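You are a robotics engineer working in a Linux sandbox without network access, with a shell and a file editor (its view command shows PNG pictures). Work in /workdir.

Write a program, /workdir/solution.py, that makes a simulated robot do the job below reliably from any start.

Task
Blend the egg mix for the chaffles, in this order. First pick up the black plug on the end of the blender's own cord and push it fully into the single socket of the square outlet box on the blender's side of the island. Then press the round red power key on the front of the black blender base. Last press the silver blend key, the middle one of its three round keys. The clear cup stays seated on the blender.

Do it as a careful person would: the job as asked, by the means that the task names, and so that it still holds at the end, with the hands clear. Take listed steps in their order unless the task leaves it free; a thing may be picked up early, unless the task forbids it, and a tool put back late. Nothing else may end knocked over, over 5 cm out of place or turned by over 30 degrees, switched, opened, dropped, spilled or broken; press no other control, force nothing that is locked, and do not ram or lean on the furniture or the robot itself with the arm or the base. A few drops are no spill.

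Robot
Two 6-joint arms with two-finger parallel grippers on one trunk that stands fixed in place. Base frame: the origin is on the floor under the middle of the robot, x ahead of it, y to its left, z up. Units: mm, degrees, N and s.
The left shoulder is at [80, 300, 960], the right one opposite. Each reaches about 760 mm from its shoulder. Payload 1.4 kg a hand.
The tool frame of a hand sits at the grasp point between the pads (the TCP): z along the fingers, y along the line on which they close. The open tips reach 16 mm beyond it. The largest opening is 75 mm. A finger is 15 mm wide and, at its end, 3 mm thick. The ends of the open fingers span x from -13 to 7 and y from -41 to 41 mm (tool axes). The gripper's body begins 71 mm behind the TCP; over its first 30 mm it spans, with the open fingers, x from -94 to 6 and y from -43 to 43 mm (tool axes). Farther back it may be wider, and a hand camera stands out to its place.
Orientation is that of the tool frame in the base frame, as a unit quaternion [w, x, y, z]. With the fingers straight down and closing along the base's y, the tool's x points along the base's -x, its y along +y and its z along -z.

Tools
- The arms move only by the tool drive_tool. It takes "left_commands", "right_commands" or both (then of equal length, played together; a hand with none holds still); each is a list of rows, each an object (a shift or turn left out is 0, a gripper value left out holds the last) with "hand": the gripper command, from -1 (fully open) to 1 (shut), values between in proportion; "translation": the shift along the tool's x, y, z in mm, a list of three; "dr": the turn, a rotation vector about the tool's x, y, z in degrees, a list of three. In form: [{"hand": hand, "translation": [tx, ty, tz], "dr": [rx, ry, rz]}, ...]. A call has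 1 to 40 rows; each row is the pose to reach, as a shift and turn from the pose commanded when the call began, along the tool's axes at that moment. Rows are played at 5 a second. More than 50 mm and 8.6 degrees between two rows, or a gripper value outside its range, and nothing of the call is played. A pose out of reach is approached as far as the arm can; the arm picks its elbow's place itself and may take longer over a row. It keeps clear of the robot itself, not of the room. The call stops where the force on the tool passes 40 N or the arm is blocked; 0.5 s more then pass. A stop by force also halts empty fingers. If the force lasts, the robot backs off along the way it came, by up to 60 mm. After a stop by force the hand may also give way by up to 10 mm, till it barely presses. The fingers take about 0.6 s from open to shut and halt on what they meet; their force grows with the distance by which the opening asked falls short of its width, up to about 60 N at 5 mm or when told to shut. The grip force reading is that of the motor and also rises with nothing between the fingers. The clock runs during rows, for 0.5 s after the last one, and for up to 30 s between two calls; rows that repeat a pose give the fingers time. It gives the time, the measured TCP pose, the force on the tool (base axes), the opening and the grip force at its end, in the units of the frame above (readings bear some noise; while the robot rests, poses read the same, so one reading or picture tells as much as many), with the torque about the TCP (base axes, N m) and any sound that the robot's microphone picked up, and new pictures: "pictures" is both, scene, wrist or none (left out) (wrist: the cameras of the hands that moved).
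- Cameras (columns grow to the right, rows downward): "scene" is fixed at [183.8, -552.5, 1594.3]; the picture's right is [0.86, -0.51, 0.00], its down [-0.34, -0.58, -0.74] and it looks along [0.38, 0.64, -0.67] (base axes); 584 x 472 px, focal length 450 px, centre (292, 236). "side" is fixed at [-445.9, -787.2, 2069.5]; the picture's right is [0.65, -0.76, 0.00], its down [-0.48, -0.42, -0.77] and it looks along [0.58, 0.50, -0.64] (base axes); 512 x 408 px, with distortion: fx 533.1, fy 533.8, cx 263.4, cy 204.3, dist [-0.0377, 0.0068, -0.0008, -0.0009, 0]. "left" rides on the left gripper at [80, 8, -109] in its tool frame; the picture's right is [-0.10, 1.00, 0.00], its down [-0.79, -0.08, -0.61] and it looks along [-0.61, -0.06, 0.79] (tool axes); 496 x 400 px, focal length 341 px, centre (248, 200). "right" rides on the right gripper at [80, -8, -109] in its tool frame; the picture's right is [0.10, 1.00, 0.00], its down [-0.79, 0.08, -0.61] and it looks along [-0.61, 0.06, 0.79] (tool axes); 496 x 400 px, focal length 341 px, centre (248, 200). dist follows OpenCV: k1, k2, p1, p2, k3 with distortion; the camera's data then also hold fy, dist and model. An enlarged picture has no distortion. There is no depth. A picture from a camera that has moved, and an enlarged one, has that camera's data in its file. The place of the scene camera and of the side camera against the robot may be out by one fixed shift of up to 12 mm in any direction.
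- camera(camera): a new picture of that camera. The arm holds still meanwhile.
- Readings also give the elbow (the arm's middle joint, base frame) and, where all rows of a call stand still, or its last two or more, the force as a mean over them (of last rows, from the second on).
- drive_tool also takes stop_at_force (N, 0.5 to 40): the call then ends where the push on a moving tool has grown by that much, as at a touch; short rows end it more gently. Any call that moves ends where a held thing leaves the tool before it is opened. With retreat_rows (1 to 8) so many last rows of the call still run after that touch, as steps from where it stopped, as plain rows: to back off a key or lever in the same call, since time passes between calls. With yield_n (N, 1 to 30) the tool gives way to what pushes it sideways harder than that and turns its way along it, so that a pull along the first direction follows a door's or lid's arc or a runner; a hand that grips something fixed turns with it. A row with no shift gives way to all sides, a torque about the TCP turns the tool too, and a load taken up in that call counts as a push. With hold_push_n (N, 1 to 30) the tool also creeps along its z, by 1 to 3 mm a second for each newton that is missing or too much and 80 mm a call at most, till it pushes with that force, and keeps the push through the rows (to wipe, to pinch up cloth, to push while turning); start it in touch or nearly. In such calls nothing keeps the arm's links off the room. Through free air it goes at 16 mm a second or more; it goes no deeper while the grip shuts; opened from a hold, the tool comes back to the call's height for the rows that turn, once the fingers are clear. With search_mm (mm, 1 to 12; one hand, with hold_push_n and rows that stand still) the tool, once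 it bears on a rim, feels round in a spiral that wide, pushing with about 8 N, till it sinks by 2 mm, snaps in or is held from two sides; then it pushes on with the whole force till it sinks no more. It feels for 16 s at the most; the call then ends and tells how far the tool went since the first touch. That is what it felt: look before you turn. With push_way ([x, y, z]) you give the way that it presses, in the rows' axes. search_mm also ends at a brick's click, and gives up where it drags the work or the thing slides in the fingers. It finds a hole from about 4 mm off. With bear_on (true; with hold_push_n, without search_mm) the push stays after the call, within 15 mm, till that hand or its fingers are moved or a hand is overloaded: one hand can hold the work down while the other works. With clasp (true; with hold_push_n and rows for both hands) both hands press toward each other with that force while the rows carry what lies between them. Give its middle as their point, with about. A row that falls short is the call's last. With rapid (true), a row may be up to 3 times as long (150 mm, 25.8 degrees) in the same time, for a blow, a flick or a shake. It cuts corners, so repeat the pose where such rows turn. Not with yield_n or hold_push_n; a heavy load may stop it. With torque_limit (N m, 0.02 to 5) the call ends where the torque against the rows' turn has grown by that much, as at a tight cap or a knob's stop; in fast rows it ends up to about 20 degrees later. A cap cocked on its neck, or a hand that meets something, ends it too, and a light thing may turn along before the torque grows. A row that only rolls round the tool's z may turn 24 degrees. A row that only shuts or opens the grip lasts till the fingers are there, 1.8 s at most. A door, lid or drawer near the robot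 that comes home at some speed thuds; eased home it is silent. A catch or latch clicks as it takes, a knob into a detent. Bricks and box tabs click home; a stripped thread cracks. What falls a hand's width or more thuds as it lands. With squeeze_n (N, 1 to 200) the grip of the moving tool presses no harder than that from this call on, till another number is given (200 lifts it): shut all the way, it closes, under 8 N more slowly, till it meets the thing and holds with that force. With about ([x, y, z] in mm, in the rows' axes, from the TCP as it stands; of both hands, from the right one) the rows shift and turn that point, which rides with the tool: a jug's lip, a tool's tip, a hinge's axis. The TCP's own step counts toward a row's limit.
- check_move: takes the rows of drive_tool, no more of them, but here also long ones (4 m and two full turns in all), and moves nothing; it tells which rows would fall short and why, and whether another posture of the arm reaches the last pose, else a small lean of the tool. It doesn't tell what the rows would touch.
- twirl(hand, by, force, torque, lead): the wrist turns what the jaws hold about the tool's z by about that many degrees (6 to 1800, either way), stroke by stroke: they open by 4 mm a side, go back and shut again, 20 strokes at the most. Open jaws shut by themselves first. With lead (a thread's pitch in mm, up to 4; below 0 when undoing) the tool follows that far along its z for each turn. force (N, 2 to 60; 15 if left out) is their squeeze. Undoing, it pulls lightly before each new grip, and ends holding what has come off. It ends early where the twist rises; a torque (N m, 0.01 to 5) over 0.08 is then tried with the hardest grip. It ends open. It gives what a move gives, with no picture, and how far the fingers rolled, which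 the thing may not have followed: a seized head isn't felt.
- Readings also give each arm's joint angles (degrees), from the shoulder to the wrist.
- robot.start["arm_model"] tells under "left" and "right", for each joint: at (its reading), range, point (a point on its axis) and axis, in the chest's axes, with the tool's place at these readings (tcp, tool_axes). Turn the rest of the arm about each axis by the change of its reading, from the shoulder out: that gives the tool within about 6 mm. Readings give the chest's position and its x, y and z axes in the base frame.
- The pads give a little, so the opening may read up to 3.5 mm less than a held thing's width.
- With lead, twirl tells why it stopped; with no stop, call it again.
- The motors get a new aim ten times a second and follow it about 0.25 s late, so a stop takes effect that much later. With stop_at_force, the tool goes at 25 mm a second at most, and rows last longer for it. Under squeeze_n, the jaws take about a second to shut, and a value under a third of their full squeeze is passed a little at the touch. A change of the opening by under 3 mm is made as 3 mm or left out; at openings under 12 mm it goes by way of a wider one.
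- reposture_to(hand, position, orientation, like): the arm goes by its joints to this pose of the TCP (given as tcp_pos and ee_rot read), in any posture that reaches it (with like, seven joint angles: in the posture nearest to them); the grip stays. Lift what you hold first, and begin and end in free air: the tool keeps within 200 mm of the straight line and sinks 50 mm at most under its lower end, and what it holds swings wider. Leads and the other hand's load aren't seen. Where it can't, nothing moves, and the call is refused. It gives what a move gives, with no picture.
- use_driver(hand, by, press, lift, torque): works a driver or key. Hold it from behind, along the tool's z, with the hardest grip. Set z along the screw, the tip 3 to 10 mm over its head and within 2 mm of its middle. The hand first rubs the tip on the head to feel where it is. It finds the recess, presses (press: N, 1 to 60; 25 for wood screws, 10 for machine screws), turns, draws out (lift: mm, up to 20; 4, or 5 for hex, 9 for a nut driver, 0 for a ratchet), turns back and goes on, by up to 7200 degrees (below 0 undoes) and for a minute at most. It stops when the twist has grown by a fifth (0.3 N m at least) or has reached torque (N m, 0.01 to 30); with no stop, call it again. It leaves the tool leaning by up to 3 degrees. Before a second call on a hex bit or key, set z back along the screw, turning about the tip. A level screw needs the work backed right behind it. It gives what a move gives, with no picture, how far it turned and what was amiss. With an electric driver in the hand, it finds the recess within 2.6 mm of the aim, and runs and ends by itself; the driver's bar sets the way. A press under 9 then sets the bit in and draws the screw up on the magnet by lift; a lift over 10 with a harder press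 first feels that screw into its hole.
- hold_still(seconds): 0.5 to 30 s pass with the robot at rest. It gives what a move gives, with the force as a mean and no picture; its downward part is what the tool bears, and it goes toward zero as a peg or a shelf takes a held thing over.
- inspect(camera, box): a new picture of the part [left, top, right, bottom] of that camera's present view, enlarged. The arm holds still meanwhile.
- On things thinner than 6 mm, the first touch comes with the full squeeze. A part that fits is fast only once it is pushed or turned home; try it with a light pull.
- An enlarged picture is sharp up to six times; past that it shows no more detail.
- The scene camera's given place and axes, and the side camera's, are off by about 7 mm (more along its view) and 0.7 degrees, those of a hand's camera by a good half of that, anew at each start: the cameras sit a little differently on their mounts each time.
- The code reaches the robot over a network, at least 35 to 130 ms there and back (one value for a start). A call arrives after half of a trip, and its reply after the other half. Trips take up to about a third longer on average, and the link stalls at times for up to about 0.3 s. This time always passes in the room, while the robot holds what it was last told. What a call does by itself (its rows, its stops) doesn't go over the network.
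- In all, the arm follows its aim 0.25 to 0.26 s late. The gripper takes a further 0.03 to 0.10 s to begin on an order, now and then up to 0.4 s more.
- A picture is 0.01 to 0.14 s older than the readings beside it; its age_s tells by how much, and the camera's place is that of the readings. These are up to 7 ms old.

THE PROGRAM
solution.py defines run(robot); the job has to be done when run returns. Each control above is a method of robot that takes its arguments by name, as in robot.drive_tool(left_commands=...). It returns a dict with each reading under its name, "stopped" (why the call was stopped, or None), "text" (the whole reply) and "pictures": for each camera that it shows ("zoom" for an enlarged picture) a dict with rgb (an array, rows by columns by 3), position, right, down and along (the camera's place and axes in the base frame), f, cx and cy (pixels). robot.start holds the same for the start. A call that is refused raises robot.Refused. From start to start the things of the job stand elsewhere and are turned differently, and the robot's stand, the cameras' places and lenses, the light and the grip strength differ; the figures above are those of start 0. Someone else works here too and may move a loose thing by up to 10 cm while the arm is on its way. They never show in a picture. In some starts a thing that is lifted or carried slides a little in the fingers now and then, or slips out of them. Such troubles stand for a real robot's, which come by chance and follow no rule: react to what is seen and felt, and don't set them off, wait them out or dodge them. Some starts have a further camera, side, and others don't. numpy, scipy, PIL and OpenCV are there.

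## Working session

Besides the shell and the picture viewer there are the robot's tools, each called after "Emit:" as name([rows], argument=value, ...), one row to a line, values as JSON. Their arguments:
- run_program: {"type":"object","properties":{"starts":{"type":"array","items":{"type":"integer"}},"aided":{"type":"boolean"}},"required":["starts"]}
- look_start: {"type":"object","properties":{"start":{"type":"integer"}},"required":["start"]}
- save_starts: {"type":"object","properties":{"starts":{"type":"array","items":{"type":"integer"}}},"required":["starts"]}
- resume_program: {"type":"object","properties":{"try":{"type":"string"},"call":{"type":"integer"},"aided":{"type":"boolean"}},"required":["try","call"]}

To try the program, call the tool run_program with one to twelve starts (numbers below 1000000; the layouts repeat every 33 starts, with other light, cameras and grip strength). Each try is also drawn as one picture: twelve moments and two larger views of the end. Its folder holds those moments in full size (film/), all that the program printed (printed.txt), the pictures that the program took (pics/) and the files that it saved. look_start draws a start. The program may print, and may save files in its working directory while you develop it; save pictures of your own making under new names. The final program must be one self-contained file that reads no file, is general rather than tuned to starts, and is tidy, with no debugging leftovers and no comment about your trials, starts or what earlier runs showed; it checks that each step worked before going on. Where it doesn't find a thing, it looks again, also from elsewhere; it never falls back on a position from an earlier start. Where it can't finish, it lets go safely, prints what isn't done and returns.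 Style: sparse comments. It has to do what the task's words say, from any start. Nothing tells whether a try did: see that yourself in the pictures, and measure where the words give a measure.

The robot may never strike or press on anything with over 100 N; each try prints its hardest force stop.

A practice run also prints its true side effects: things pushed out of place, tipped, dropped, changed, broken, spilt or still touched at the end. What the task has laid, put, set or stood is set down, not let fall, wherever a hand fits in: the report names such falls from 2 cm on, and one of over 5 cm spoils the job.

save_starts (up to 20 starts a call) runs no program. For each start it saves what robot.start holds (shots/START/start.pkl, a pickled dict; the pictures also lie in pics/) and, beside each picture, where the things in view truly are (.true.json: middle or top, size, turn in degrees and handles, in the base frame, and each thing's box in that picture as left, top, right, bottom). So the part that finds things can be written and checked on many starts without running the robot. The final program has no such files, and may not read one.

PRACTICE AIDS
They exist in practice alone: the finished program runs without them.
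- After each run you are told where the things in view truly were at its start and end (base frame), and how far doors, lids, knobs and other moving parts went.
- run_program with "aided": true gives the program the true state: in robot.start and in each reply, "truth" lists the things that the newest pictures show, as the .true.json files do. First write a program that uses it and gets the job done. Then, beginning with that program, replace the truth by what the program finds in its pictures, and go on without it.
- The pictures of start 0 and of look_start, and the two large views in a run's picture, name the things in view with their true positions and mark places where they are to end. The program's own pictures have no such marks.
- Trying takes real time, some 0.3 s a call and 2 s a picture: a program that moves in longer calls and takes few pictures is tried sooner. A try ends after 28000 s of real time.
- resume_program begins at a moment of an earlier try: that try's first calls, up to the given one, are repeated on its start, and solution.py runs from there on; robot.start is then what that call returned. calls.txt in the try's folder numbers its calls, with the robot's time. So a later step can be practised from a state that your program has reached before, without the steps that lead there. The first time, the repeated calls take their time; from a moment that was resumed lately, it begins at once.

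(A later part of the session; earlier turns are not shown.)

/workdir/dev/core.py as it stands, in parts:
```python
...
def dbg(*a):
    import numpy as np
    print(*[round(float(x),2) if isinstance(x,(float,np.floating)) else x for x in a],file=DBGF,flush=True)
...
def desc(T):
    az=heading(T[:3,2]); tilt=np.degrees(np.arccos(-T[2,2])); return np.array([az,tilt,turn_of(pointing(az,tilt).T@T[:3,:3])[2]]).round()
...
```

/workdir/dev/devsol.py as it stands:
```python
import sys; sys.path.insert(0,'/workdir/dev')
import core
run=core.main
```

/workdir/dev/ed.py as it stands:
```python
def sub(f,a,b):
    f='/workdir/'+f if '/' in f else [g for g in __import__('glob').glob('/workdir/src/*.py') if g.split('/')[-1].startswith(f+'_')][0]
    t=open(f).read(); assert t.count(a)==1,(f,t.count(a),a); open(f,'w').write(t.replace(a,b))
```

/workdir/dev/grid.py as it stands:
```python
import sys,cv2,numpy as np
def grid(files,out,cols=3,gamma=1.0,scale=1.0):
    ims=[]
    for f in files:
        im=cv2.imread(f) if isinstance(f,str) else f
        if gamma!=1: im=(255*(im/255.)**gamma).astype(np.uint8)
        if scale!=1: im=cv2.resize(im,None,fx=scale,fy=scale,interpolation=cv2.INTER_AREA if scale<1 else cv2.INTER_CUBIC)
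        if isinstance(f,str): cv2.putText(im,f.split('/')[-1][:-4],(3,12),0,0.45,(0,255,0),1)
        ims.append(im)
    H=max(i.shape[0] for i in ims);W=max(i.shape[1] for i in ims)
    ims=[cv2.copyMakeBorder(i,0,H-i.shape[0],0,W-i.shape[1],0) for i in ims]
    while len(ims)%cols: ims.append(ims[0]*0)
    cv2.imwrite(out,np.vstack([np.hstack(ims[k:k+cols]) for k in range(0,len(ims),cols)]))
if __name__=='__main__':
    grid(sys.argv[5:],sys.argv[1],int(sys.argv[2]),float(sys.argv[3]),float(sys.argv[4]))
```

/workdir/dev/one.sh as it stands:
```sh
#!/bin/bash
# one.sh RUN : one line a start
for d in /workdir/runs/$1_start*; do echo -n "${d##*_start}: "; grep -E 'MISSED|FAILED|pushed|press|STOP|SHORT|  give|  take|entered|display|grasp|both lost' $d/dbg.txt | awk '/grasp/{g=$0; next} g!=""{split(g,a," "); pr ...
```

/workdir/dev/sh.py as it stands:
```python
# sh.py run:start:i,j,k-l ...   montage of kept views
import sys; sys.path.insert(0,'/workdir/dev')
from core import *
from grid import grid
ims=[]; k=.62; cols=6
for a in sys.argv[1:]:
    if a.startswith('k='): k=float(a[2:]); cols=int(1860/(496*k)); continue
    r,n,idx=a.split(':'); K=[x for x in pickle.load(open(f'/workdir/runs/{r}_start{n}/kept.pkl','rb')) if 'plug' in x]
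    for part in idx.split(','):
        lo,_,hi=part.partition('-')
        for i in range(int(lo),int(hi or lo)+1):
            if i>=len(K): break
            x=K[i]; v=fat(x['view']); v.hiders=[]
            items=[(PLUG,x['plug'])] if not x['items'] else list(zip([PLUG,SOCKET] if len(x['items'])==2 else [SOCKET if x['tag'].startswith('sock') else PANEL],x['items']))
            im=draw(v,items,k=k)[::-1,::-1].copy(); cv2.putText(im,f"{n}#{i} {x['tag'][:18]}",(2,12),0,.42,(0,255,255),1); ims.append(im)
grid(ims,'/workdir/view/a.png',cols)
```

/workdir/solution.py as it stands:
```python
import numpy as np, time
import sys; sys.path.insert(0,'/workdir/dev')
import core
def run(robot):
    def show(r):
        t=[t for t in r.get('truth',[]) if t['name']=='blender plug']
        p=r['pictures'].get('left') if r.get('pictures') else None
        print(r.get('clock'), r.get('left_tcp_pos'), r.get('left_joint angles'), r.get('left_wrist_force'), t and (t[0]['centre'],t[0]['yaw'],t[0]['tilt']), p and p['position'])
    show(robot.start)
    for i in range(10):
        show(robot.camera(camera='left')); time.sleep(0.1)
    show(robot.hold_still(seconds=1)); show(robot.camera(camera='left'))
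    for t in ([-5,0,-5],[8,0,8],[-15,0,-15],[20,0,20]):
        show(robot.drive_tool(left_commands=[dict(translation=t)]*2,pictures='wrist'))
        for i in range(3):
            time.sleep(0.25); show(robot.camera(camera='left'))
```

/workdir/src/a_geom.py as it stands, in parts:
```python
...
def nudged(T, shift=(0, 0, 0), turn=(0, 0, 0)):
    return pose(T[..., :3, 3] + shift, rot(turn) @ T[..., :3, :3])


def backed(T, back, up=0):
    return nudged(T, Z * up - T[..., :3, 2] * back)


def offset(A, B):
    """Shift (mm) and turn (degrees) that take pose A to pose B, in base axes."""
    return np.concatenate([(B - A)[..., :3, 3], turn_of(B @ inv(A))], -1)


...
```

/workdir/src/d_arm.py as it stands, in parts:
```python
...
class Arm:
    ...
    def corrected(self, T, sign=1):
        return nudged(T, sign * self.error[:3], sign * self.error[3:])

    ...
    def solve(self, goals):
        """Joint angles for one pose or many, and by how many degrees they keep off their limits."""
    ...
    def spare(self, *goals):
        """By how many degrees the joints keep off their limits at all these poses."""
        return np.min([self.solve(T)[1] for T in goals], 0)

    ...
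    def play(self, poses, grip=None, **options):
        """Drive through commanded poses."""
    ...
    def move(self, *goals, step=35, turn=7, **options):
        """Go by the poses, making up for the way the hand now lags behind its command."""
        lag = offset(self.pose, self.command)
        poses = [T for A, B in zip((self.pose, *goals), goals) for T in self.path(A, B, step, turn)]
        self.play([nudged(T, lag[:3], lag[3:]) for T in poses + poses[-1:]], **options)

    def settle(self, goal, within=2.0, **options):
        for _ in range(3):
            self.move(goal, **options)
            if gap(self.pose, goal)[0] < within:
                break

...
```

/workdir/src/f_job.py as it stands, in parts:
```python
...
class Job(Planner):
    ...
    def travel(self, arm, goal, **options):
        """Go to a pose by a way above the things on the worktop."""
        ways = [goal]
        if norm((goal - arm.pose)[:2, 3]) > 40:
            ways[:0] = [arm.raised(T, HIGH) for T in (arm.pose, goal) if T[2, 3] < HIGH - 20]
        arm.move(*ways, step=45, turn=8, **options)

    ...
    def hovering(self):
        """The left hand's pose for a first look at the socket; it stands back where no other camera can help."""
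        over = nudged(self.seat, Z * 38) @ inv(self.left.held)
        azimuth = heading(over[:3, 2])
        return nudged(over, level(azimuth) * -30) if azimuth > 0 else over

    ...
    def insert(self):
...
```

```bash
cd /workdir; cp -r src dev/src_v5; cat dev/ed.py; cat > /tmp/e1.py <<'E'
import sys; sys.path.insert(0,'/workdir/dev')
from ed import sub
sub('d', '''            if gap(self.reading, aims[-1])[0] > 22 and not reply['stopped']: dbg('SHORT', self.side, offset(self.reading, aims[-1]), self.joints, desc(aims[-1]), self.solve(self.corrected(np.array(aims)))[1].round(), {k: v for k, v in reply.items() if not k.startswith(('left', 'right', 'chest', 'text', 'truth', 'pict', 'clock')) and v})  #DBG
            if reply['stopped']: dbg('STOP', self.side, reply['stopped'])  #DBG
            # After a stop, or short of a pose out of reach, the next rows count from where the arm has got to.
            if reply['stopped'] or (gap(self.reading, self.aim)[0] > 20 and self.spare(self.command) < -50):
                self.aim = self.reading
            if reply['stopped']:
                break
''', '''            if 'out of reach' in reply['text']: dbg('SHORT', self.side, sys._getframe(2).f_code.co_name, sys._getframe(3).f_code.co_name, offset(self.reading, aims[-1]), self.joints, self.solve(self.corrected(np.array(aims)))[1].round().astype(int).tolist(), [l[50:] for l in reply['text'].splitlines() if 'out of reach' in l])  #DBG
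            elif gap(self.reading, aims[-1])[0] > 24 and not reply['stopped']: dbg('LAG', self.side, offset(self.reading, aims[-1]), self.joints)  #DBG
            if reply['stopped']: dbg('STOP', self.side, reply['stopped'])  #DBG
            # After a stop, or short of a pose out of reach, the next rows count from where the arm has got to.
            if reply['stopped'] or 'out of reach' in reply['text']:
                self.aim = self.reading
                break
''')
sub('d', '''        poses = [T for A, B in zip((self.pose, *goals), goals) for T in self.path(A, B, step, turn)]
        self.play([nudged(T, lag[:3], lag[3:]) for T in poses + poses[-1:]], **options)
''', '''        poses = [T for A, B in zip((self.pose, *goals), goals) for T in self.path(A, B, step, turn)]
        # The links trail their motors: after a brisk move the hand comes to rest later than its readings do.
        swing = np.ptp(self.solve(np.array([self.pose, *poses][-3:]))[0], axis=0).max()
        poses += poses[-1:] * (2 + min(5, int(swing / 2)))
        self.play([nudged(T, lag[:3], lag[3:]) for T in poses], **options)
''')
sub('d', '''    def path(self, A, B, step, turn):''', '''    def behind(self, T, most, least=0):
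        """The pose in reach that lies farthest back from T."""
        ways = [backed(T, distance) for distance in range(most, least - 1, -10)]
        return next((way for way in ways if self.spare(way) > 6), ways[-1])

    def path(self, A, B, step, turn):''')
sub('f', '''        ways = [backed(arm.pose, distance) for distance in range(back, 45, -10)]
        arm.move(next((T for T in ways if arm.spare(T) > 2), ways[-1]), step=15)
''', '''        arm.move(arm.behind(arm.pose, back, 50), step=15)
''')
sub('f', "self.travel(right, backed(plug @ pins @ STAND_OFF, 70), grip=OPEN)", "self.travel(right, right.behind(plug @ pins @ STAND_OFF, 70), grip=OPEN)")
sub('f', "left.move(backed(plug @ grasp @ STAND_OFF, 50), plug @ grasp @ STAND_OFF, grip=OPEN)", "left.move(left.behind(plug @ grasp @ STAND_OFF, 50), plug @ grasp @ STAND_OFF, grip=OPEN)")
sub('f', "        left.settle(self.hovering(), 6)\n", "        left.settle(self.hovering(), 6, step=10)\n")
sub('f', "                left.settle(self.hovering(), 4)\n", "                left.settle(self.hovering(), 4, step=10)\n")
sub('f', "        best = 0.5, np.nan\n", "        best = 0.62, np.nan\n")
sub('f', "            if best[0] > 0.65:\n", "            if best[0] > 0.7:\n")
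E
python /tmp/e1.py; sed -i 's|/SHORT/{if ($2=="right") printf "SHORTR ";next}|/SHORT/{printf "SHORT%s:%s ",substr($2,1,1),$4;next}|' dev/one.sh; cat dev/build.py; cp dev/devsol.py solution.py
```

```text
def sub(f,a,b):
    f='/workdir/'+f if '/' in f else [g for g in __import__('glob').glob('/workdir/src/*.py') if g.split('/')[-1].startswith(f+'_')][0]
    t=open(f).read(); assert t.count(a)==1,(f,t.count(a),a); open(f,'w').write(t.replace(a,b))
import glob,re,sys
parts=[]
for f in sorted(glob.glob('/workdir/src/*.py')):
    t=''.join(l for l in open(f) if not l.rstrip().endswith('#DBG'))
    t=re.sub(r'(?m)^(\s+)reply = (arm\.play\(.*)$',lambda m:m.group(1)+m.group(2),t) if 'reply.get' not in t and 'reply[' not in t else t
    parts.append(t.strip('\n'))
s='\n\n\n'.join(parts)+'\n'
open(sys.argv[1] if len(sys.argv)>1 else '/workdir/solution.py','w').write(s)
print(len(s.splitlines()),'lines')
```

Emit:
run_program(starts=[183,180,160,178,166,167,170,171,173,174,176,181], aided=true)

```text
start 183: the program ran to its end; ended at 225 s after 145 calls; force stops 0; side effects: blender plug does not stay where it was left; picture: runs/043_start183/film.png
truly, at the start (base frame, mm): blender plug middle [540.0, -25.0, 929.0], turned 129.0 degrees; socket middle [624.0, 278.0, 948.0], turned 135.0 degrees; power key middle [655.0, -122.0, 1016.0], slid to -0.0 (shut 0.0, open 2.0); blend key middle [682.0, -145.0, 1016.0], slid to -0.0 (shut 0.0, open 2.0); blender cord middle [583.0, 52.0, 879.0]; pulse key middle [710.0, -169.0, 1016.0], slid to -0.0 (shut 0.0, open 2.0); measuring jug middle [747.0, 351.0, 986.0], turned 135.0 degrees; blender base middle [740.0, -74.0, 1020.0], turned 139.0 degrees
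truly, at the end (base frame, mm): blender plug middle [645.0, 142.0, 498.0], turned 145.0 degrees; socket middle [624.0, 278.0, 948.0], turned 135.0 degrees; power key middle [655.0, -122.0, 1016.0], slid to -0.0 (shut 0.0, open 2.0); blend key middle [682.0, -145.0, 1016.0], slid to -0.0 (shut 0.0, open 2.0); blender lid middle [756.0, -60.0, 1107.0], turned 139.0 degrees; blender cup middle [756.0, -60.0, 1195.0], turned 139.0 degrees; blender base middle [740.0, -74.0, 1020.0], turned 139.0 degrees; pulse key middle [710.0, -169.0, 1016.0], slid to -0.0 (shut 0.0, open 2.0); blender cord middle [619.0, 103.0, 761.0]; measuring jug middle [747.0, 351.0, 986.0], turned 135.0 degrees
truly, parts that move: power key slides from 0 (shut) to 2 (open) mm: -0 at the start, -0 to -0 on the way, -0 at the end; blend key slides from 0 (shut) to 2 (open) mm: -0 at the start, -0 to -0 on the way, -0 at the end; pulse key slides from 0 (shut) to 2 (open) mm: -0 at the start, -0 to -0 on the way, -0 at the end
Not done: the plug is not in the socket: the plug is held out of reach

start 180: the program ran to its end; ended at 314 s after 137 calls; force stops 0; side effects: none; picture: runs/043_start180/film.png
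truly, at the start (base frame, mm): blender plug middle [600.0, 139.0, 929.0], turned 33.0 degrees; socket middle [624.0, 349.0, 948.0], turned 135.0 degrees; power key middle [655.0, -51.0, 1016.0], slid to -0.0 (shut 0.0, open 2.0); blend key middle [682.0, -75.0, 1016.0], slid to -0.0 (shut 0.0, open 2.0); blender cord middle [669.0, 151.0, 928.0]; measuring jug middle [747.0, 422.0, 986.0], turned 135.0 degrees; pulse key middle [710.0, -98.0, 1016.0], slid to -0.0 (shut 0.0, open 2.0)
truly, at the end (base frame, mm): blender plug middle [629.0, 165.0, 930.0], turned 53.0 degrees; socket middle [624.0, 349.0, 948.0], turned 135.0 degrees; power key middle [655.0, -51.0, 1016.0], slid to -0.0 (shut 0.0, open 2.0); blend key middle [682.0, -75.0, 1016.0], slid to -0.0 (shut 0.0, open 2.0); blender cord middle [680.0, 162.0, 922.0]; pulse key middle [710.0, -98.0, 1016.0], slid to -0.0 (shut 0.0, open 2.0); measuring jug middle [747.0, 422.0, 986.0], turned 135.0 degrees
truly, parts that move: power key slides from 0 (shut) to 2 (open) mm: -0 at the start, -0 to -0 on the way, -0 at the end; blend key slides from 0 (shut) to 2 (open) mm: -0 at the start, -0 to -0 on the way, -0 at the end; pulse key slides from 0 (shut) to 2 (open) mm: -0 at the start, -0 to -0 on the way, -0 at the end
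Not done: the plug is not in the socket

start 160: the program ran to its end; ended at 269 s after 165 calls; force stops 0; side effects: none; picture: runs/043_start160/film.png
truly, at the start (base frame, mm): blender plug middle [569.0, 7.0, 930.0], turned -109.0 degrees; socket middle [660.0, 313.0, 948.0], turned 135.0 degrees; power key middle [691.0, -86.0, 1016.0], slid to -0.0 (shut 0.0, open 2.0); blend key middle [718.0, -110.0, 1016.0], slid to -0.0 (shut 0.0, open 2.0); blender cord middle [631.0, 98.0, 890.0]; pulse key middle [745.0, -134.0, 1016.0], slid to -0.0 (shut 0.0, open 2.0); measuring jug middle [783.0, 387.0, 986.0], turned 135.0 degrees
truly, at the end (base frame, mm): blender plug middle [660.0, 313.0, 974.0], turned 135.0 degrees; socket middle [660.0, 313.0, 948.0], turned 135.0 degrees; power key middle [691.0, -86.0, 1016.0], slid to -0.0 (shut 0.0, open 2.0); blend key middle [718.0, -110.0, 1016.0], slid to -0.0 (shut 0.0, open 2.0); pulse key middle [745.0, -134.0, 1016.0], slid to -0.0 (shut 0.0, open 2.0); blender cord middle [740.0, 189.0, 946.0]; measuring jug middle [783.0, 387.0, 986.0], turned 135.0 degrees
truly, parts that move: power key slides from 0 (shut) to 2 (open) mm: -0 at the start, -0 to -0 on the way, -0 at the end; blend key slides from 0 (shut) to 2 (open) mm: -0 at the start, -0 to -0 on the way, -0 at the end; pulse key slides from 0 (shut) to 2 (open) mm: -0 at the start, -0 to -0 on the way, -0 at the end

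start 178: the program ran to its end; ended at 273 s after 167 calls; force stops 0; side effects: none; picture: runs/043_start178/film.png
truly, at the start (base frame, mm): blender plug middle [669.0, 80.0, 947.0], turned -31.0 degrees; socket middle [660.0, 313.0, 948.0], turned 135.0 degrees; power key middle [691.0, -86.0, 1016.0], slid to -0.0 (shut 0.0, open 2.0); blend key middle [718.0, -110.0, 1016.0], slid to -0.0 (shut 0.0, open 2.0); blender cord middle [685.0, 137.0, 936.0]; pulse key middle [745.0, -134.0, 1016.0], slid to -0.0 (shut 0.0, open 2.0); measuring jug middle [783.0, 387.0, 986.0], turned 135.0 degrees
truly, at the end (base frame, mm): blender plug middle [660.0, 314.0, 974.0], turned 135.0 degrees; socket middle [660.0, 313.0, 948.0], turned 135.0 degrees; power key middle [691.0, -86.0, 1016.0], slid to -0.0 (shut 0.0, open 2.0); blend key middle [718.0, -110.0, 1016.0], slid to -0.0 (shut 0.0, open 2.0); pulse key middle [745.0, -134.0, 1016.0], slid to -0.0 (shut 0.0, open 2.0); blender cord middle [747.0, 190.0, 958.0]; measuring jug middle [783.0, 387.0, 986.0], turned 135.0 degrees
truly, parts that move: power key slides from 0 (shut) to 2 (open) mm: -0 at the start, -0 to -0 on the way, -0 at the end; blend key slides from 0 (shut) to 2 (open) mm: -0 at the start, -0 to -0 on the way, -0 at the end; pulse key slides from 0 (shut) to 2 (open) mm: -0 at the start, -0 to -0 on the way, -0 at the end

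start 166: the program ran to its end; ended at 199 s after 119 calls; force stops 0; side effects: none; picture: runs/043_start166/film.png
truly, at the start (base frame, mm): blender plug middle [625.0, 89.0, 947.0], turned -90.0 degrees; socket middle [589.0, 313.0, 948.0], turned 135.0 degrees; power key middle [620.0, -86.0, 1016.0], slid to -0.0 (shut 0.0, open 2.0); blend key middle [647.0, -110.0, 1016.0], slid to -0.0 (shut 0.0, open 2.0); blender cord middle [667.0, 132.0, 937.0]; measuring jug middle [712.0, 387.0, 986.0], turned 135.0 degrees; pulse key middle [674.0, -134.0, 1016.0], slid to -0.0 (shut 0.0, open 2.0); blender base middle [704.0, -38.0, 1020.0], turned 139.0 degrees
truly, at the end (base frame, mm): blender plug middle [589.0, 313.0, 974.0], turned 135.0 degrees; socket middle [589.0, 313.0, 948.0], turned 135.0 degrees; power key middle [620.0, -86.0, 1016.0], slid to -0.0 (shut 0.0, open 2.0); blend key middle [647.0, -110.0, 1016.0], slid to -0.0 (shut 0.0, open 2.0); blender cord middle [676.0, 185.0, 952.0]; pulse key middle [674.0, -134.0, 1016.0], slid to -0.0 (shut 0.0, open 2.0); measuring jug middle [712.0, 387.0, 986.0], turned 135.0 degrees; blender lid middle [721.0, -25.0, 1107.0], turned 139.0 degrees; blender base middle [704.0, -38.0, 1020.0], turned 139.0 degrees; blender cup middle [721.0, -25.0, 1195.0], turned 139.0 degrees
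truly, parts that move: power key slides from 0 (shut) to 2 (open) mm: -0 at the start, -0 to -0 on the way, -0 at the end; blend key slides from 0 (shut) to 2 (open) mm: -0 at the start, -0 to -0 on the way, -0 at the end; pulse key slides from 0 (shut) to 2 (open) mm: -0 at the start, -0 to -0 on the way, -0 at the end

start 167: the program ran to its end; ended at 214 s after 132 calls; force stops 0; side effects: none; picture: runs/043_start167/film.png
truly, at the start (base frame, mm): blender plug middle [597.0, 56.0, 947.0], turned -122.0 degrees; socket middle [589.0, 313.0, 948.0], turned 135.0 degrees; power key middle [620.0, -86.0, 1016.0], slid to -0.0 (shut 0.0, open 2.0); blend key middle [647.0, -110.0, 1016.0], slid to -0.0 (shut 0.0, open 2.0); blender cord middle [659.0, 114.0, 937.0]; measuring jug middle [712.0, 387.0, 986.0], turned 135.0 degrees; pulse key middle [674.0, -134.0, 1016.0], slid to -0.0 (shut 0.0, open 2.0); blender base middle [704.0, -38.0, 1020.0], turned 139.0 degrees
truly, at the end (base frame, mm): blender plug middle [589.0, 313.0, 974.0], turned 135.0 degrees; socket middle [589.0, 313.0, 948.0], turned 135.0 degrees; power key middle [620.0, -86.0, 1016.0], slid to -0.0 (shut 0.0, open 2.0); blend key middle [647.0, -110.0, 1016.0], slid to -0.0 (shut 0.0, open 2.0); pulse key middle [674.0, -134.0, 1016.0], slid to -0.0 (shut 0.0, open 2.0); blender cord middle [671.0, 182.0, 946.0]; measuring jug middle [712.0, 387.0, 986.0], turned 135.0 degrees; blender base middle [704.0, -38.0, 1020.0], turned 139.0 degrees; blender lid middle [721.0, -25.0, 1107.0], turned 139.0 degrees; blender cup middle [721.0, -25.0, 1195.0], turned 139.0 degrees
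truly, parts that move: power key slides from 0 (shut) to 2 (open) mm: -0 at the start, -0 to -0 on the way, -0 at the end; blend key slides from 0 (shut) to 2 (open) mm: -0 at the start, -0 to -0 on the way, -0 at the end; pulse key slides from 0 (shut) to 2 (open) mm: -0 at the start, -0 to -0 on the way, -0 at the end

start 170: the program ran to its end; ended at 139 s after 81 calls; force stops 0; side effects: none; picture: runs/043_start170/film.png
truly, at the start (base frame, mm): blender plug middle [516.0, 18.0, 947.0], turned -158.0 degrees; socket middle [589.0, 313.0, 948.0], turned 135.0 degrees; power key middle [620.0, -86.0, 1016.0], slid to -0.0 (shut 0.0, open 2.0); blend key middle [647.0, -110.0, 1016.0], slid to -0.0 (shut 0.0, open 2.0); blender cord middle [597.0, 104.0, 933.0]; measuring jug middle [712.0, 387.0, 986.0], turned 135.0 degrees; pulse key middle [674.0, -134.0, 1016.0], slid to -0.0 (shut 0.0, open 2.0); blender base middle [704.0, -38.0, 1020.0], turned 139.0 degrees
truly, at the end (base frame, mm): blender plug middle [589.0, 313.0, 974.0], turned 135.0 degrees; socket middle [589.0, 313.0, 948.0], turned 135.0 degrees; power key middle [620.0, -86.0, 1016.0], slid to -0.0 (shut 0.0, open 2.0); blend key middle [647.0, -110.0, 1016.0], slid to -0.0 (shut 0.0, open 2.0); blender cord middle [665.0, 181.0, 943.0]; pulse key middle [674.0, -134.0, 1016.0], slid to -0.0 (shut 0.0, open 2.0); measuring jug middle [712.0, 387.0, 986.0], turned 135.0 degrees; blender base middle [704.0, -38.0, 1020.0], turned 139.0 degrees; blender lid middle [721.0, -25.0, 1107.0], turned 139.0 degrees; blender cup middle [721.0, -25.0, 1195.0], turned 139.0 degrees
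truly, parts that move: power key slides from 0 (shut) to 2 (open) mm: -0 at the start, -0 to -0 on the way, -0 at the end; blend key slides from 0 (shut) to 2 (open) mm: -0 at the start, -0 to -0 on the way, -0 at the end; pulse key slides from 0 (shut) to 2 (open) mm: -0 at the start, -0 to -0 on the way, -0 at the end

start 171: the program ran to its end; ended at 151 s after 101 calls; force stops 0; side effects: none; picture: runs/043_start171/film.png
truly, at the start (base frame, mm): blender plug middle [633.0, 53.0, 947.0], turned 145.0 degrees; socket middle [624.0, 278.0, 948.0], turned 135.0 degrees; power key middle [655.0, -122.0, 1016.0], slid to -0.0 (shut 0.0, open 2.0); blend key middle [682.0, -145.0, 1016.0], slid to -0.0 (shut 0.0, open 2.0); pulse key middle [710.0, -169.0, 1016.0], slid to -0.0 (shut 0.0, open 2.0); measuring jug middle [747.0, 351.0, 986.0], turned 135.0 degrees; blender cord middle [704.0, 73.0, 936.0]; blender base middle [740.0, -74.0, 1020.0], turned 139.0 degrees
truly, at the end (base frame, mm): blender plug middle [624.0, 278.0, 974.0], turned 135.0 degrees; socket middle [624.0, 278.0, 948.0], turned 135.0 degrees; power key middle [655.0, -122.0, 1016.0], slid to -0.0 (shut 0.0, open 2.0); blend key middle [682.0, -145.0, 1016.0], slid to -0.0 (shut 0.0, open 2.0); pulse key middle [710.0, -169.0, 1016.0], slid to -0.0 (shut 0.0, open 2.0); blender cord middle [699.0, 156.0, 944.0]; measuring jug middle [747.0, 351.0, 986.0], turned 135.0 degrees; blender base middle [740.0, -74.0, 1020.0], turned 139.0 degrees; blender lid middle [756.0, -60.0, 1107.0], turned 139.0 degrees
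truly, parts that move: power key slides from 0 (shut) to 2 (open) mm: -0 at the start, -0 to -0 on the way, -0 at the end; blend key slides from 0 (shut) to 2 (open) mm: -0 at the start, -0 to -0 on the way, -0 at the end; pulse key slides from 0 (shut) to 2 (open) mm: -0 at the start, -0 to -0 on the way, -0 at the end

start 173: the program ran to its end; ended at 182 s after 109 calls; force stops 0; side effects: none; picture: runs/043_start173/film.png
truly, at the start (base frame, mm): blender plug middle [559.0, 64.0, 947.0], turned -104.0 degrees; socket middle [589.0, 313.0, 948.0], turned 135.0 degrees; power key middle [620.0, -86.0, 1016.0], slid to -0.0 (shut 0.0, open 2.0); blend key middle [647.0, -110.0, 1016.0], slid to -0.0 (shut 0.0, open 2.0); blender cord middle [630.0, 126.0, 937.0]; measuring jug middle [712.0, 387.0, 986.0], turned 135.0 degrees; pulse key middle [674.0, -134.0, 1016.0], slid to -0.0 (shut 0.0, open 2.0); blender base middle [704.0, -38.0, 1020.0], turned 139.0 degrees
truly, at the end (base frame, mm): blender plug middle [589.0, 314.0, 974.0], turned 135.0 degrees; socket middle [589.0, 313.0, 948.0], turned 135.0 degrees; power key middle [620.0, -86.0, 1016.0], slid to -0.0 (shut 0.0, open 2.0); blend key middle [647.0, -110.0, 1016.0], slid to -0.0 (shut 0.0, open 2.0); blender cord middle [671.0, 182.0, 947.0]; pulse key middle [674.0, -134.0, 1016.0], slid to -0.0 (shut 0.0, open 2.0); measuring jug middle [712.0, 387.0, 986.0], turned 135.0 degrees; blender base middle [704.0, -38.0, 1020.0], turned 139.0 degrees; blender lid middle [721.0, -25.0, 1107.0], turned 139.0 degrees; blender cup middle [721.0, -25.0, 1195.0], turned 139.0 degrees
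truly, parts that move: power key slides from 0 (shut) to 2 (open) mm: -0 at the start, -0 to -0 on the way, -0 at the end; blend key slides from 0 (shut) to 2 (open) mm: -0 at the start, -0 to -0 on the way, -0 at the end; pulse key slides from 0 (shut) to 2 (open) mm: -0 at the start, -0 to -0 on the way, -0 at the end

start 174: the program ran to its end; ended at 203 s after 122 calls; force stops 0; side effects: none; picture: runs/043_start174/film.png
truly, at the start (base frame, mm): blender plug middle [655.0, 96.0, 948.0], turned -114.0 degrees; socket middle [589.0, 313.0, 948.0], turned 135.0 degrees; power key middle [620.0, -86.0, 1016.0], slid to -0.0 (shut 0.0, open 2.0); blend key middle [647.0, -110.0, 1016.0], slid to -0.0 (shut 0.0, open 2.0); measuring jug middle [712.0, 387.0, 986.0], turned 135.0 degrees; blender cord middle [691.0, 126.0, 937.0]; pulse key middle [674.0, -134.0, 1016.0], slid to -0.0 (shut 0.0, open 2.0); blender base middle [704.0, -38.0, 1020.0], turned 139.0 degrees
truly, at the end (base frame, mm): blender plug middle [589.0, 313.0, 974.0], turned 135.0 degrees; socket middle [589.0, 313.0, 948.0], turned 135.0 degrees; power key middle [620.0, -86.0, 1016.0], slid to -0.0 (shut 0.0, open 2.0); blend key middle [647.0, -110.0, 1016.0], slid to -0.0 (shut 0.0, open 2.0); pulse key middle [674.0, -134.0, 1016.0], slid to -0.0 (shut 0.0, open 2.0); blender cord middle [673.0, 190.0, 951.0]; measuring jug middle [712.0, 387.0, 986.0], turned 135.0 degrees; blender base middle [704.0, -38.0, 1020.0], turned 139.0 degrees; blender lid middle [721.0, -25.0, 1107.0], turned 139.0 degrees; blender cup middle [721.0, -25.0, 1195.0], turned 139.0 degrees
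truly, parts that move: power key slides from 0 (shut) to 2 (open) mm: -0 at the start, -0 to -0 on the way, -0 at the end; blend key slides from 0 (shut) to 2 (open) mm: -0 at the start, -0 to -0 on the way, -0 at the end; pulse key slides from 0 (shut) to 2 (open) mm: -0 at the start, -0 to -0 on the way, -0 at the end

start 176: the program ran to its end; ended at 128 s after 72 calls; force stops 0; side effects: none; picture: runs/043_start176/film.png
truly, at the start (base frame, mm): blender plug middle [551.0, 16.0, 947.0], turned -141.0 degrees; socket middle [589.0, 313.0, 948.0], turned 135.0 degrees; power key middle [620.0, -86.0, 1016.0], slid to -0.0 (shut 0.0, open 2.0); blend key middle [647.0, -110.0, 1016.0], slid to -0.0 (shut 0.0, open 2.0); blender cord middle [617.0, 104.0, 936.0]; measuring jug middle [712.0, 387.0, 986.0], turned 135.0 degrees; pulse key middle [674.0, -134.0, 1016.0], slid to -0.0 (shut 0.0, open 2.0); blender base middle [704.0, -38.0, 1020.0], turned 139.0 degrees
truly, at the end (base frame, mm): blender plug middle [589.0, 314.0, 974.0], turned 135.0 degrees; socket middle [589.0, 313.0, 948.0], turned 135.0 degrees; power key middle [620.0, -86.0, 1016.0], slid to -0.0 (shut 0.0, open 2.0); blend key middle [647.0, -110.0, 1016.0], slid to -0.0 (shut 0.0, open 2.0); pulse key middle [674.0, -134.0, 1016.0], slid to -0.0 (shut 0.0, open 2.0); blender cord middle [667.0, 181.0, 944.0]; measuring jug middle [712.0, 387.0, 986.0], turned 135.0 degrees; blender lid middle [721.0, -25.0, 1107.0], turned 139.0 degrees; blender base middle [704.0, -38.0, 1020.0], turned 139.0 degrees; blender cup middle [721.0, -25.0, 1195.0], turned 139.0 degrees
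truly, parts that move: power key slides from 0 (shut) to 2 (open) mm: -0 at the start, -0 to -0 on the way, -0 at the end; blend key slides from 0 (shut) to 2 (open) mm: -0 at the start, -0 to -0 on the way, -0 at the end; pulse key slides from 0 (shut) to 2 (open) mm: -0 at the start, -0 to -0 on the way, -0 at the end

start 181: the program ran to its end; ended at 180 s after 112 calls; force stops 0; side effects: none; picture: runs/043_start181/film.png
truly, at the start (base frame, mm): blender plug middle [590.0, 51.0, 947.0], turned 158.0 degrees; socket middle [589.0, 313.0, 948.0], turned 135.0 degrees; power key middle [620.0, -86.0, 1016.0], slid to -0.0 (shut 0.0, open 2.0); blend key middle [647.0, -110.0, 1016.0], slid to -0.0 (shut 0.0, open 2.0); blender cord middle [660.0, 99.0, 936.0]; measuring jug middle [712.0, 387.0, 986.0], turned 135.0 degrees; pulse key middle [674.0, -134.0, 1016.0], slid to -0.0 (shut 0.0, open 2.0); blender base middle [704.0, -38.0, 1020.0], turned 139.0 degrees
truly, at the end (base frame, mm): blender plug middle [589.0, 313.0, 974.0], turned 135.0 degrees; socket middle [589.0, 313.0, 948.0], turned 135.0 degrees; power key middle [620.0, -86.0, 1016.0], slid to -0.0 (shut 0.0, open 2.0); blend key middle [647.0, -110.0, 1016.0], slid to -0.0 (shut 0.0, open 2.0); pulse key middle [674.0, -134.0, 1016.0], slid to -0.0 (shut 0.0, open 2.0); blender cord middle [667.0, 187.0, 944.0]; measuring jug middle [712.0, 387.0, 986.0], turned 135.0 degrees; blender base middle [704.0, -38.0, 1020.0], turned 139.0 degrees; blender lid middle [721.0, -25.0, 1107.0], turned 139.0 degrees; blender cup middle [721.0, -25.0, 1195.0], turned 139.0 degrees
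truly, parts that move: power key slides from 0 (shut) to 2 (open) mm: -0 at the start, -0 to -0 on the way, -0 at the end; blend key slides from 0 (shut) to 2 (open) mm: -0 at the start, -0 to -0 on the way, -0 at the end; pulse key slides from 0 (shut) to 2 (open) mm: -0 at the start, -0 to -0 on the way, -0 at the end
```

```bash
cd /workdir; dev/one.sh 043 | cut -c1-600; grep -h -E "^(SHORT|LAG)" runs/043*/dbg.txt | cut -c1-260 | sed 's/   */ /g' | head -30
```

```text
160: G(20@19) give take e e s P29:snap:nan k9R k9R k9RUN 
166: G(30@18) give take e P29:snap:0.11 k9R k9RUN 
167: G(30@19) give take e P29:snap:-0.12 k9R k9RUN 
170: G(20@18) e P29:snap:0.14 k9R k9RUN 
171: G(20@18) e s P29:snap:0.25 k9R k9RUN 
173: G(30@19) give take e P29:snap:0.11 k9R k9RUN 
174: G(30@19) give take e P29:snap:0.01 k9R k9RUN 
176: G(20@19) e P29:snap:0.02 k9R k9RUN 
178: G(20@19) give take give take e s SHORTl:plug_in P29:snap:0.2 k9R k9RUN 
180: G(9@59) give give give give give give give give give give give give give give give give give give give [FAILED the plug is not in the socket] Not done: the plug is not in the socket 
181: G(20@18) e P29:snap:0.05 k9R k9RUN 
183: G(20@18) give take [MISSED the plug gives way before the fingers] take [MISSED the plug is held out of reach] take [MISSED the plug is held out of reach] take [MISSED the plug is held out of reach] take [MISSED the plug is held out of reach] take [MISSED the plug is held out of reach] take [MISSED the plug is held out of reach] take [MISSED the plug is held out of reach] take [MISSED the plug is held out of reach] take [MISSED the plug is held out of reach] [FAILED the plug is not in the socket: the plug is held out of reach] Not done: the plug is not in the socket: the plug is held out o
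LAG left [ -4.9 1.1 -25.9 -0.5 3.8 0.2] [ 6.5 41.9 60.7 28. 124.3 23.9]
LAG left [ 1.1 -0.4 26.9 -1.1 -4.2 -0.9] [-14.6 33. 67.6 44.7 43.6 -45.9]
SHORT left insert plug_in [-0.1 1.5 -1.4 -0. 0. 0.2] [-12.1 43.8 61.1 25. 41.7 -32.9] [36, 36, 36] ["rm can: row 1 (row 1: the arm can't take that pose from this posture; short by 0.0 mm and 4.0 degrees)"]
LAG left [-1.3 -5.8 25.9 -0.1 -0.4 -0.3] [-19.3 36.7 69.9 29.7 36.8 -40.7]
LAG right [ -5.3 -4.7 -26.4 -1.9 3.1 -0.2] [ 26.2 37. 85.4 -12.7 85.9 30.9]
LAG right [ -8.8 -5.2 -35.1 -3.1 4.6 0.2] [ 26.1 37. 85.9 -13.2 85.9 30.9]
```

```bash
cd /workdir; grep -vE "guess|miss " runs/043_start180/dbg.txt | cut -c1-165 | sed 's/   */ /g' | sed -n 6,36p; echo; grep -vE "guess" runs/043_start183/dbg.txt | cut -c1-185 | sed 's/   */ /g' | sed -n 18,70p
```

```text
 grasp az -22 tilt 62 roll -90 at 59 skew 0 slant 31 girth 9 spare 34 room 2 free 12 sight 0.8 worth -15 twist -195
114s #16 see left 0.90 0.90 off [-15.4 11.5 23. 1.3 0. -1. ] at [592. 137.1 941. ] yaw -148 tilt 67 | true [600. 139. 929.] 33.0 67 ERR [-8. -1.9 12. ] RA
 grasp az -22 tilt 62 roll -90 at 59 skew 0 slant 31 girth 9 spare 35 room 14 free 12 sight 0.8 worth -11 twist -196
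116s #17 see left 0.89 0.85 off [-0.7 1.5 0. 0.1 -0. 0.2] at [591.2 138.5 929. ] yaw -147 tilt 67 | true [600. 139. 929.] 33.0 67 ERR [-8.8 -0.5 0. ] RAW [-6.
 grasp az -22 tilt 62 roll -90 at 59 skew 0 slant 31 girth 9 spare 35 room 14 free 12 sight 0.8 worth -10 twist -196
118s #18 see left 0.87 0.79 off [-0.7 -2. 0. -0. 0.2 -0.2] at [590.6 136.5 929. ] yaw -148 tilt 67 | true [600. 139. 929.] 33.0 67 ERR [-9.4 -2.5 -0. ] RAW [-7.
123s #19 see left 0.88 0.83 off [ 0.8 0. -0. 0.4 -0.3 0.1] at [591.4 136.5 929. ] yaw -148 tilt 67 | true [600. 139. 929.] 33.0 67 ERR [-8.6 -2.5 0. ] RAW [-7.
125s shut 3.9 | true [601. 138. 929.] 33.0 65
128s #20 see left 0.89 0.83 off [ -7.7 8.7 -17.4 17.9 17.8 0.9] at [586.3 142.9 982. ] yaw -147 tilt 42 | true [594. 145. 981.] 34.0 42 ERR [-7.7 -2.1 1. ] RA
 held [ 2.3 -3.3 60.1] 26.84 [ 0.2 -0.9 -0.4] twist -192.97
 give L [ -80. 71. -164.] R [70. 90. 60.] cord [ 0.3 0.9 -0. ] hook [-0.5 0.2 0.9] pad -12.0 2
136s #21 see left 0.91 0.85 off [12.7 -1.5 -8.3 10. -0.4 14.2] at [ 544.9 75.3 1072.2] yaw -168 tilt 80 | true [ 554. 71. 1074.] 22.0 76 ERR [-9.1 4.3 -1.8] RA
 held [-0.4 -1.4 60.9] 12.98 [ 0.3 -0.9 -0.2] twist -172.2
 give L [-43. 96. -31.] R [ 70. 80. 105.] cord [-0.8 0.6 0.2] hook [-0.3 -0.1 -1. ] pad -12.9 1
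144s #22 see left 0.89 0.67 off [-15.3 2.1 -26.4 29.6 22.1 -15.9] at [ 493.4 68.8 1057.8] yaw 139 tilt 42 | true [ 505. 70. 1057.] -39.0 41 ERR [-11.6 -1.2 
 held [ 9.6 0.2 60.3] 52.04 [ 0.3 -0.9 -0.3] twist -270.91
 give L [ -77. 65. -162.] R [50. 90. 45.] cord [ 0.4 0.9 -0.3] hook [-0.5 0.5 0.7] pad -14.01 2
153s #23 see left 0.92 0.84 off [ 10.6 -0.6 -28.8 36.9 1.7 13.8] at [ 543.7 76.9 1045.7] yaw -160 tilt 72 | true [ 551. 73. 1050.] 23.0 71 ERR [-7.3 3.9 -4
 held [-0.3 -1.3 61.9] 11.94 [ 0.3 -0.9 -0.3] twist -175.87
 give L [-45. 98. -35.] R [ 70. 80. 105.] cord [-0.8 0.6 0.2] hook [-0.3 -0.1 -1. ] pad -12.9 1
162s #24 see left 0.82 0.64 off [ -8.9 0.2 -25.3 16.1 30.1 -3.3] at [ 499.8 67. 1060.5] yaw 165 tilt 45 | true [ 506. 69. 1060.] -39.0 42 ERR [-6.2 -2. 0
 held [11. -3.7 64.4] 46.77 [ 0. -0.9 -0.5] twist -250.4
 give L [ -56. 43. -155.] R [ 80. 100. -105.] cord [0.2 1. 0.2] hook [-0.3 -0.1 1. ] pad -12.0 4
170s #25 see left 0.82 0.78 off [ 19.2 11.7 -18. 24.9 -14. 16. ] at [ 515.5 122.8 1054.4] yaw -123 tilt 55 | true [ 517. 123. 1061.] 63.0 53 ERR [-1.5 -0.2 -6
 held [ 3.5 -0.8 65.5] 16.83 [ 0.3 -0.9 -0.2] twist -155.07
 give L [-38. 99. -34.] R [ 70. 80. 105.] cord [-0.8 0.6 0.2] hook [-0.3 -0.1 -1. ] pad -12.9 1
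178s #26 see left 0.90 0.73 off [-12. 9.8 -27.8 25.2 26.2 -0.7] at [ 496.7 75.9 1059.6] yaw 156 tilt 42 | true [ 508. 78. 1059.] -20.0 41 ERR [-11.3 -2.1 
 held [11.3 -2.4 60.8] 50.81 [ 0.2 -0.9 -0.5] twist -254.83
 give L [ -70. 59. -170.] R [50. 90. 60.] cord [ 0.3 0.9 -0.2] hook [-0.4 0.3 0.9] pad -14.01 2
187s #27 see left 0.86 0.81 off [ 20.3 2.2 -25.2 28.4 6.1 22.3] at [ 519.7 114.8 1039.8] yaw -137 tilt 75 | true [ 526. 112. 1045.] 54.0 69 ERR [-6.3 2.8 -5
 held [ 6.1 -0.9 63. ] 17.73 [ 0.2 -1. -0.2] twist -151.08

52s #6 see left 0.74 0.72 off [-1.6 -2.2 0.7 -0.4 0.5 -0.8] at [542.1 -21.5 931.2] yaw -48 tilt 96 | true [540. -25. 929.] 129.0 95 ERR [2.1 3.5 2.2] RAW [ 2.1 3.5 -1.5] [-6. 36. -1.
 miss [-2.4 -2.9 -4.5]
54s shut 19.1 | true [540. -21. 929.] 173.0 94
 give L [-73. 58. 26.] R [60. 80. 60.] cord [ 0.1 0.9 -0.4] hook [ 0.4 -0.4 -0.9] pad -14.01 4
71s #7 see right 0.89 0.61 off [ 3.6 -2.2 4.4 0.3 -0.7 1.7] at [ 527.3 4.1 1068.2] yaw -44 tilt 111 | true [ 518. 3. 1068.] 136.0 110 ERR [9.3 1.1 0.2] RAW [ 9.5 1.1 -11.9] 
 miss [-49.5 3.4 58.2]
74s #8 see right 0.90 0.69 off [ 1.3 -2.4 1.5 -0.1 1.7 -0.3] at [ 528.5 1.7 1069.6] yaw -46 tilt 111 | true [ 518. 3. 1068.] 136.0 110 ERR [10.5 -1.3 1.6] RAW [ 9.8 -1. -8.5] 
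 miss [ 1.3 -1.6 34.1]
76s #9 see right 0.90 0.68 off [-1.4 2.4 0.4 -0. 0.1 0.2] at [ 527. 4.1 1070. ] yaw -46 tilt 111 | true [ 518. 3. 1068.] 136.0 110 ERR [9. 1.1 2. ] RAW [ 8.5 1.3 -7.9] [62
 miss [ 1. 0.7 17.2]
80s #10 see right 0.90 0.66 off [-0.2 -0.1 0.5 -0.1 -0.4 0.1] at [ 526.8 4. 1070.5] yaw -46 tilt 111 | true [ 518. 3. 1068.] 136.0 110 ERR [8.8 1. 2.5] RAW [ 8.4 1.1 -7.4] [6
 miss [ 0.2 0.7 -1.8]
82s shut 22.3 | true [ 518. 4. 1068.] 136.0 110
87s #11 see right 0.94 0.65 off [-1.3 0.2 0.4 -0.1 -0.8 0.3] at [ 522.9 7.4 1064. ] yaw -46 tilt 111 | true [ 518. 4. 1068.] 136.0 110 ERR [ 4.9 3.4 -4. ] RAW [ 8.7 0.6 -7.3]
 held [ 0.3 -2. -13. ] -154.96 [-1. -0. -0.] twist 13.64
 take L [ -72. 64. -134.] R [50. 90. 45.] cord [ 0.4 0.9 -0.3] hook [ 0.6 -0.5 -0.7] [-181. -49. 185.] 20
92s #12 see right 0.94 0.71 off [ 1.5 1.3 1.2 0.3 -0.2 -0.8] at [ 585. 19.1 1095.4] yaw -40 tilt 107 | true [ 577. 15. 1101.] 141.0 106 ERR [ 8. 4.1 -5.6] RAW [11.9 1.3 -9.4]
 held [ 0.4 -1.6 -13.4] -155.53 [-1. -0. -0.] twist -24.47
99s #13 see left 0.90 0.90 off [-7.5 -0.5 8.9 -1. -0.3 -2.1] at [ 578. 18.3 1104.1] yaw -43 tilt 108 | true [ 577. 16. 1101.] 141.0 106 ERR [1. 2.3 3.1] RAW [-0.9 1.9 -1.2] [ -
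 miss [-37.8 6.3 64.9]
102s #14 see left 0.87 0.87 off [ 5.2 -2.6 -5.1 4.8 -3.2 5.8] at [ 582.1 16.6 1100.4] yaw -31 tilt 102 | true [ 577. 16. 1101.] 141.0 106 ERR [ 5.1 0.6 -0.6] RAW [ 4.4 0.4 -4.1]
 miss [-0.6 -3.4 39.7]
106s #15 see left 0.90 0.90 off [ 1. -1. -2.3 0.2 -2. 0.6] at [ 583.1 15.7 1098.3] yaw -30 tilt 101 | true [ 577. 16. 1102.] 141.0 106 ERR [ 6.1 -0.3 -3.7] RAW [ 5.5 -0.4 -7.1]
 miss [-1.8 2.9 17.5]
109s #16 see left 0.82 0.78 off [-3.5 1.7 3.4 -2.5 2.1 -4. ] at [ 580.3 16.9 1101. ] yaw -37 tilt 105 | true [ 577. 16. 1102.] 142.0 106 ERR [ 3.3 0.9 -1. ] RAW [ 3.3 0.9 -4.3]
 miss [ 1.3 -0.9 -2.9]
113s #17 see left 0.83 0.81 off [ 7.8 -0.4 -5.3 6.2 2.7 5.4] at [ 586.7 17.3 1096.9] yaw -27 tilt 100 | true [ 577. 16. 1102.] 142.0 106 ERR [ 9.7 1.3 -5.1] RAW [ 9.5 1.3 -8.6]
 miss [-5.3 -2.2 2.1]
118s #18 see left 0.86 0.86 off [-5. -0.5 3.4 -2.4 3.6 -2.7] at [ 582.2 16.5 1099.4] yaw -34 tilt 103 | true [ 577. 16. 1102.] 142.0 106 ERR [ 5.2 0.5 -2.6] RAW [ 5.3 0.5 -5.8]
 miss [ 7.1 -2. -6. ]
MISSED the plug gives way before the fingers
 take L [ -63. 61. -126.] R [50. 90. 30.] cord [ 0.3 0.9 -0.2] hook [ 0.7 -0.3 -0.7] [-169. -47. 177.] 20
126s #19 see right 0.59 0.38 off [ 2.6 -5.7 14.1 12. -29.2 -14.3] at [ 595.8 6.2 1106.2] yaw -26 tilt 78 | true [ 577. 14. 1098.] 141.0 110 ERR [18.8 -7.8 8.2] RAW [ 23.2 -10
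126s #20 see right 0.70 0.41 off [ -8.2 6.2 6.8 -6.1 -12.2 -13.6] at [ 586.6 18.9 1094.2] yaw -39 tilt 101 | true [ 577. 14. 1098.] 141.0 110 ERR [ 9.6 4.9 -3.8] RAW [13.5 2.
130s #21 see left 0.90 0.90 off [-7.9 -0.8 6.2 1.7 4.7 -1.7] at [ 583.4 13.5 1093.8] yaw -29 tilt 100 | true [ 577. 14. 1098.] 141.0 110 ERR [ 6.4 -0.5 -4.2] RAW [ 5. -0.8 -8.7]
 miss [-24.8 -7. 56.2]
136s #22 see left 0.81 0.80 off [-1. 3.6 1.4 -0. 9.3 -6.6] at [ 583.4 16.6 1094.4] yaw -43 tilt 103 | true [ 577. 15. 1098.] 141.0 110 ERR [ 6.4 1.6 -3.6] RAW [ 5.7 1.4 -7.2]
 reach -100.0 81.71 (np.float64(34.903874432755295), np.float64(11.02477902669249))
MISSED the plug is held out of reach
 take L [ -76. 70. -135.] R [40. 80. 15.] cord [ 0.4 0.8 -0.4] hook [ 0.5 -0.6 -0.6] [-162. -51. 175.] 20
140s #23 see right 0.44 0.26 off [ -8. 3.9 -1.6 3.4 -17.1 5.2] at [ 584.7 7. 1081.7] yaw -32 tilt 102 | true [ 591. 4. 1082.] 128.0 123 ERR [-6.3 3. -0.3] RAW [ 7.7 -
140s #24 see right 0.91 0.71 off [ -9.8 9.7 6.6 -22.7 -12.8 -2.3] at [ 585.6 10.1 1085.7] yaw -52 tilt 124 | true [ 591. 4. 1082.] 128.0 123 ERR [-5.4 6.1 3.7] RAW [ 8.8 -
144s #25 see left 0.83 0.81 off [ 7.5 -4.3 -6.5 14.3 14. -0.9] at [ 600. 0.2 1077.1] yaw -49 tilt 105 | true [ 591. 4. 1083.] 128.0 123 ERR [ 9. -3.8 -5.9] RAW [ 7. -4.2 -10
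 reach -100.0 56.5 (np.float64(88.02300337413726), np.float64(21.119525335691044))
MISSED the plug is held out of reach
 take L [ -60. 58. -129.] R [50. 90. 15.] cord [ 0.2 1. -0.2] hook [ 0.6 -0.3 -0.7] [-157. -44. 173.] 20
150s #26 see right 0.43 0.10 off [-14.8 0.7 -1.6 14.2 8.1 0.8] at [ 585.1 9.4 1087.1] yaw -7 tilt 88 | true [ 587. 11. 1092.] 141.0 113 ERR [-1.9 -1.6 -4.9] RAW [ 10.3 -7.
150s #27 see right 0.46 0.46 off [ 4.5 -26.1 11.4 -3. -46.7 0.3] at [ 606.8 -16.5 1100.6] yaw -16 tilt 91 | true [ 587. 11. 1092.] 140.0 113 ERR [ 19.8 -27.5 8.6] RAW [ 32.5 
154s #28 see left 0.66 0.65 off [ 0.5 -3.1 -4.4 4.9 1.5 3.9] at [ 600.6 6.8 1083.6] yaw -14 tilt 95 | true [ 587. 11. 1092.] 140.0 113 ERR [13.6 -4.2 -8.4] RAW [ 11.8 -4.6 -13.
154s #29 see left 0.76 0.76 off [-2.2 -2.4 -6.8 13.5 20.7 0.8] at [ 598.3 7.5 1082.4] yaw -10 tilt 90 | true [ 587. 11. 1092.] 140.0 113 ERR [11.3 -3.5 -9.6] RAW [ 9.4 -3.8 -14.
 reach -100.0 62.8 (np.float64(70.05769490425406), np.float64(23.781287486676106))
MISSED the plug is held out of reach
 take L [ -60. 58. -129.] R [50. 90. 15.] cord [ 0.2 1. -0.2] hook [ 0.6 -0.3 -0.7] [-157. -44. 173.] 20
```

```bash
cd /workdir/dev; python sh.py k=.7 043:183:12-21
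```

```text
(no output)
```

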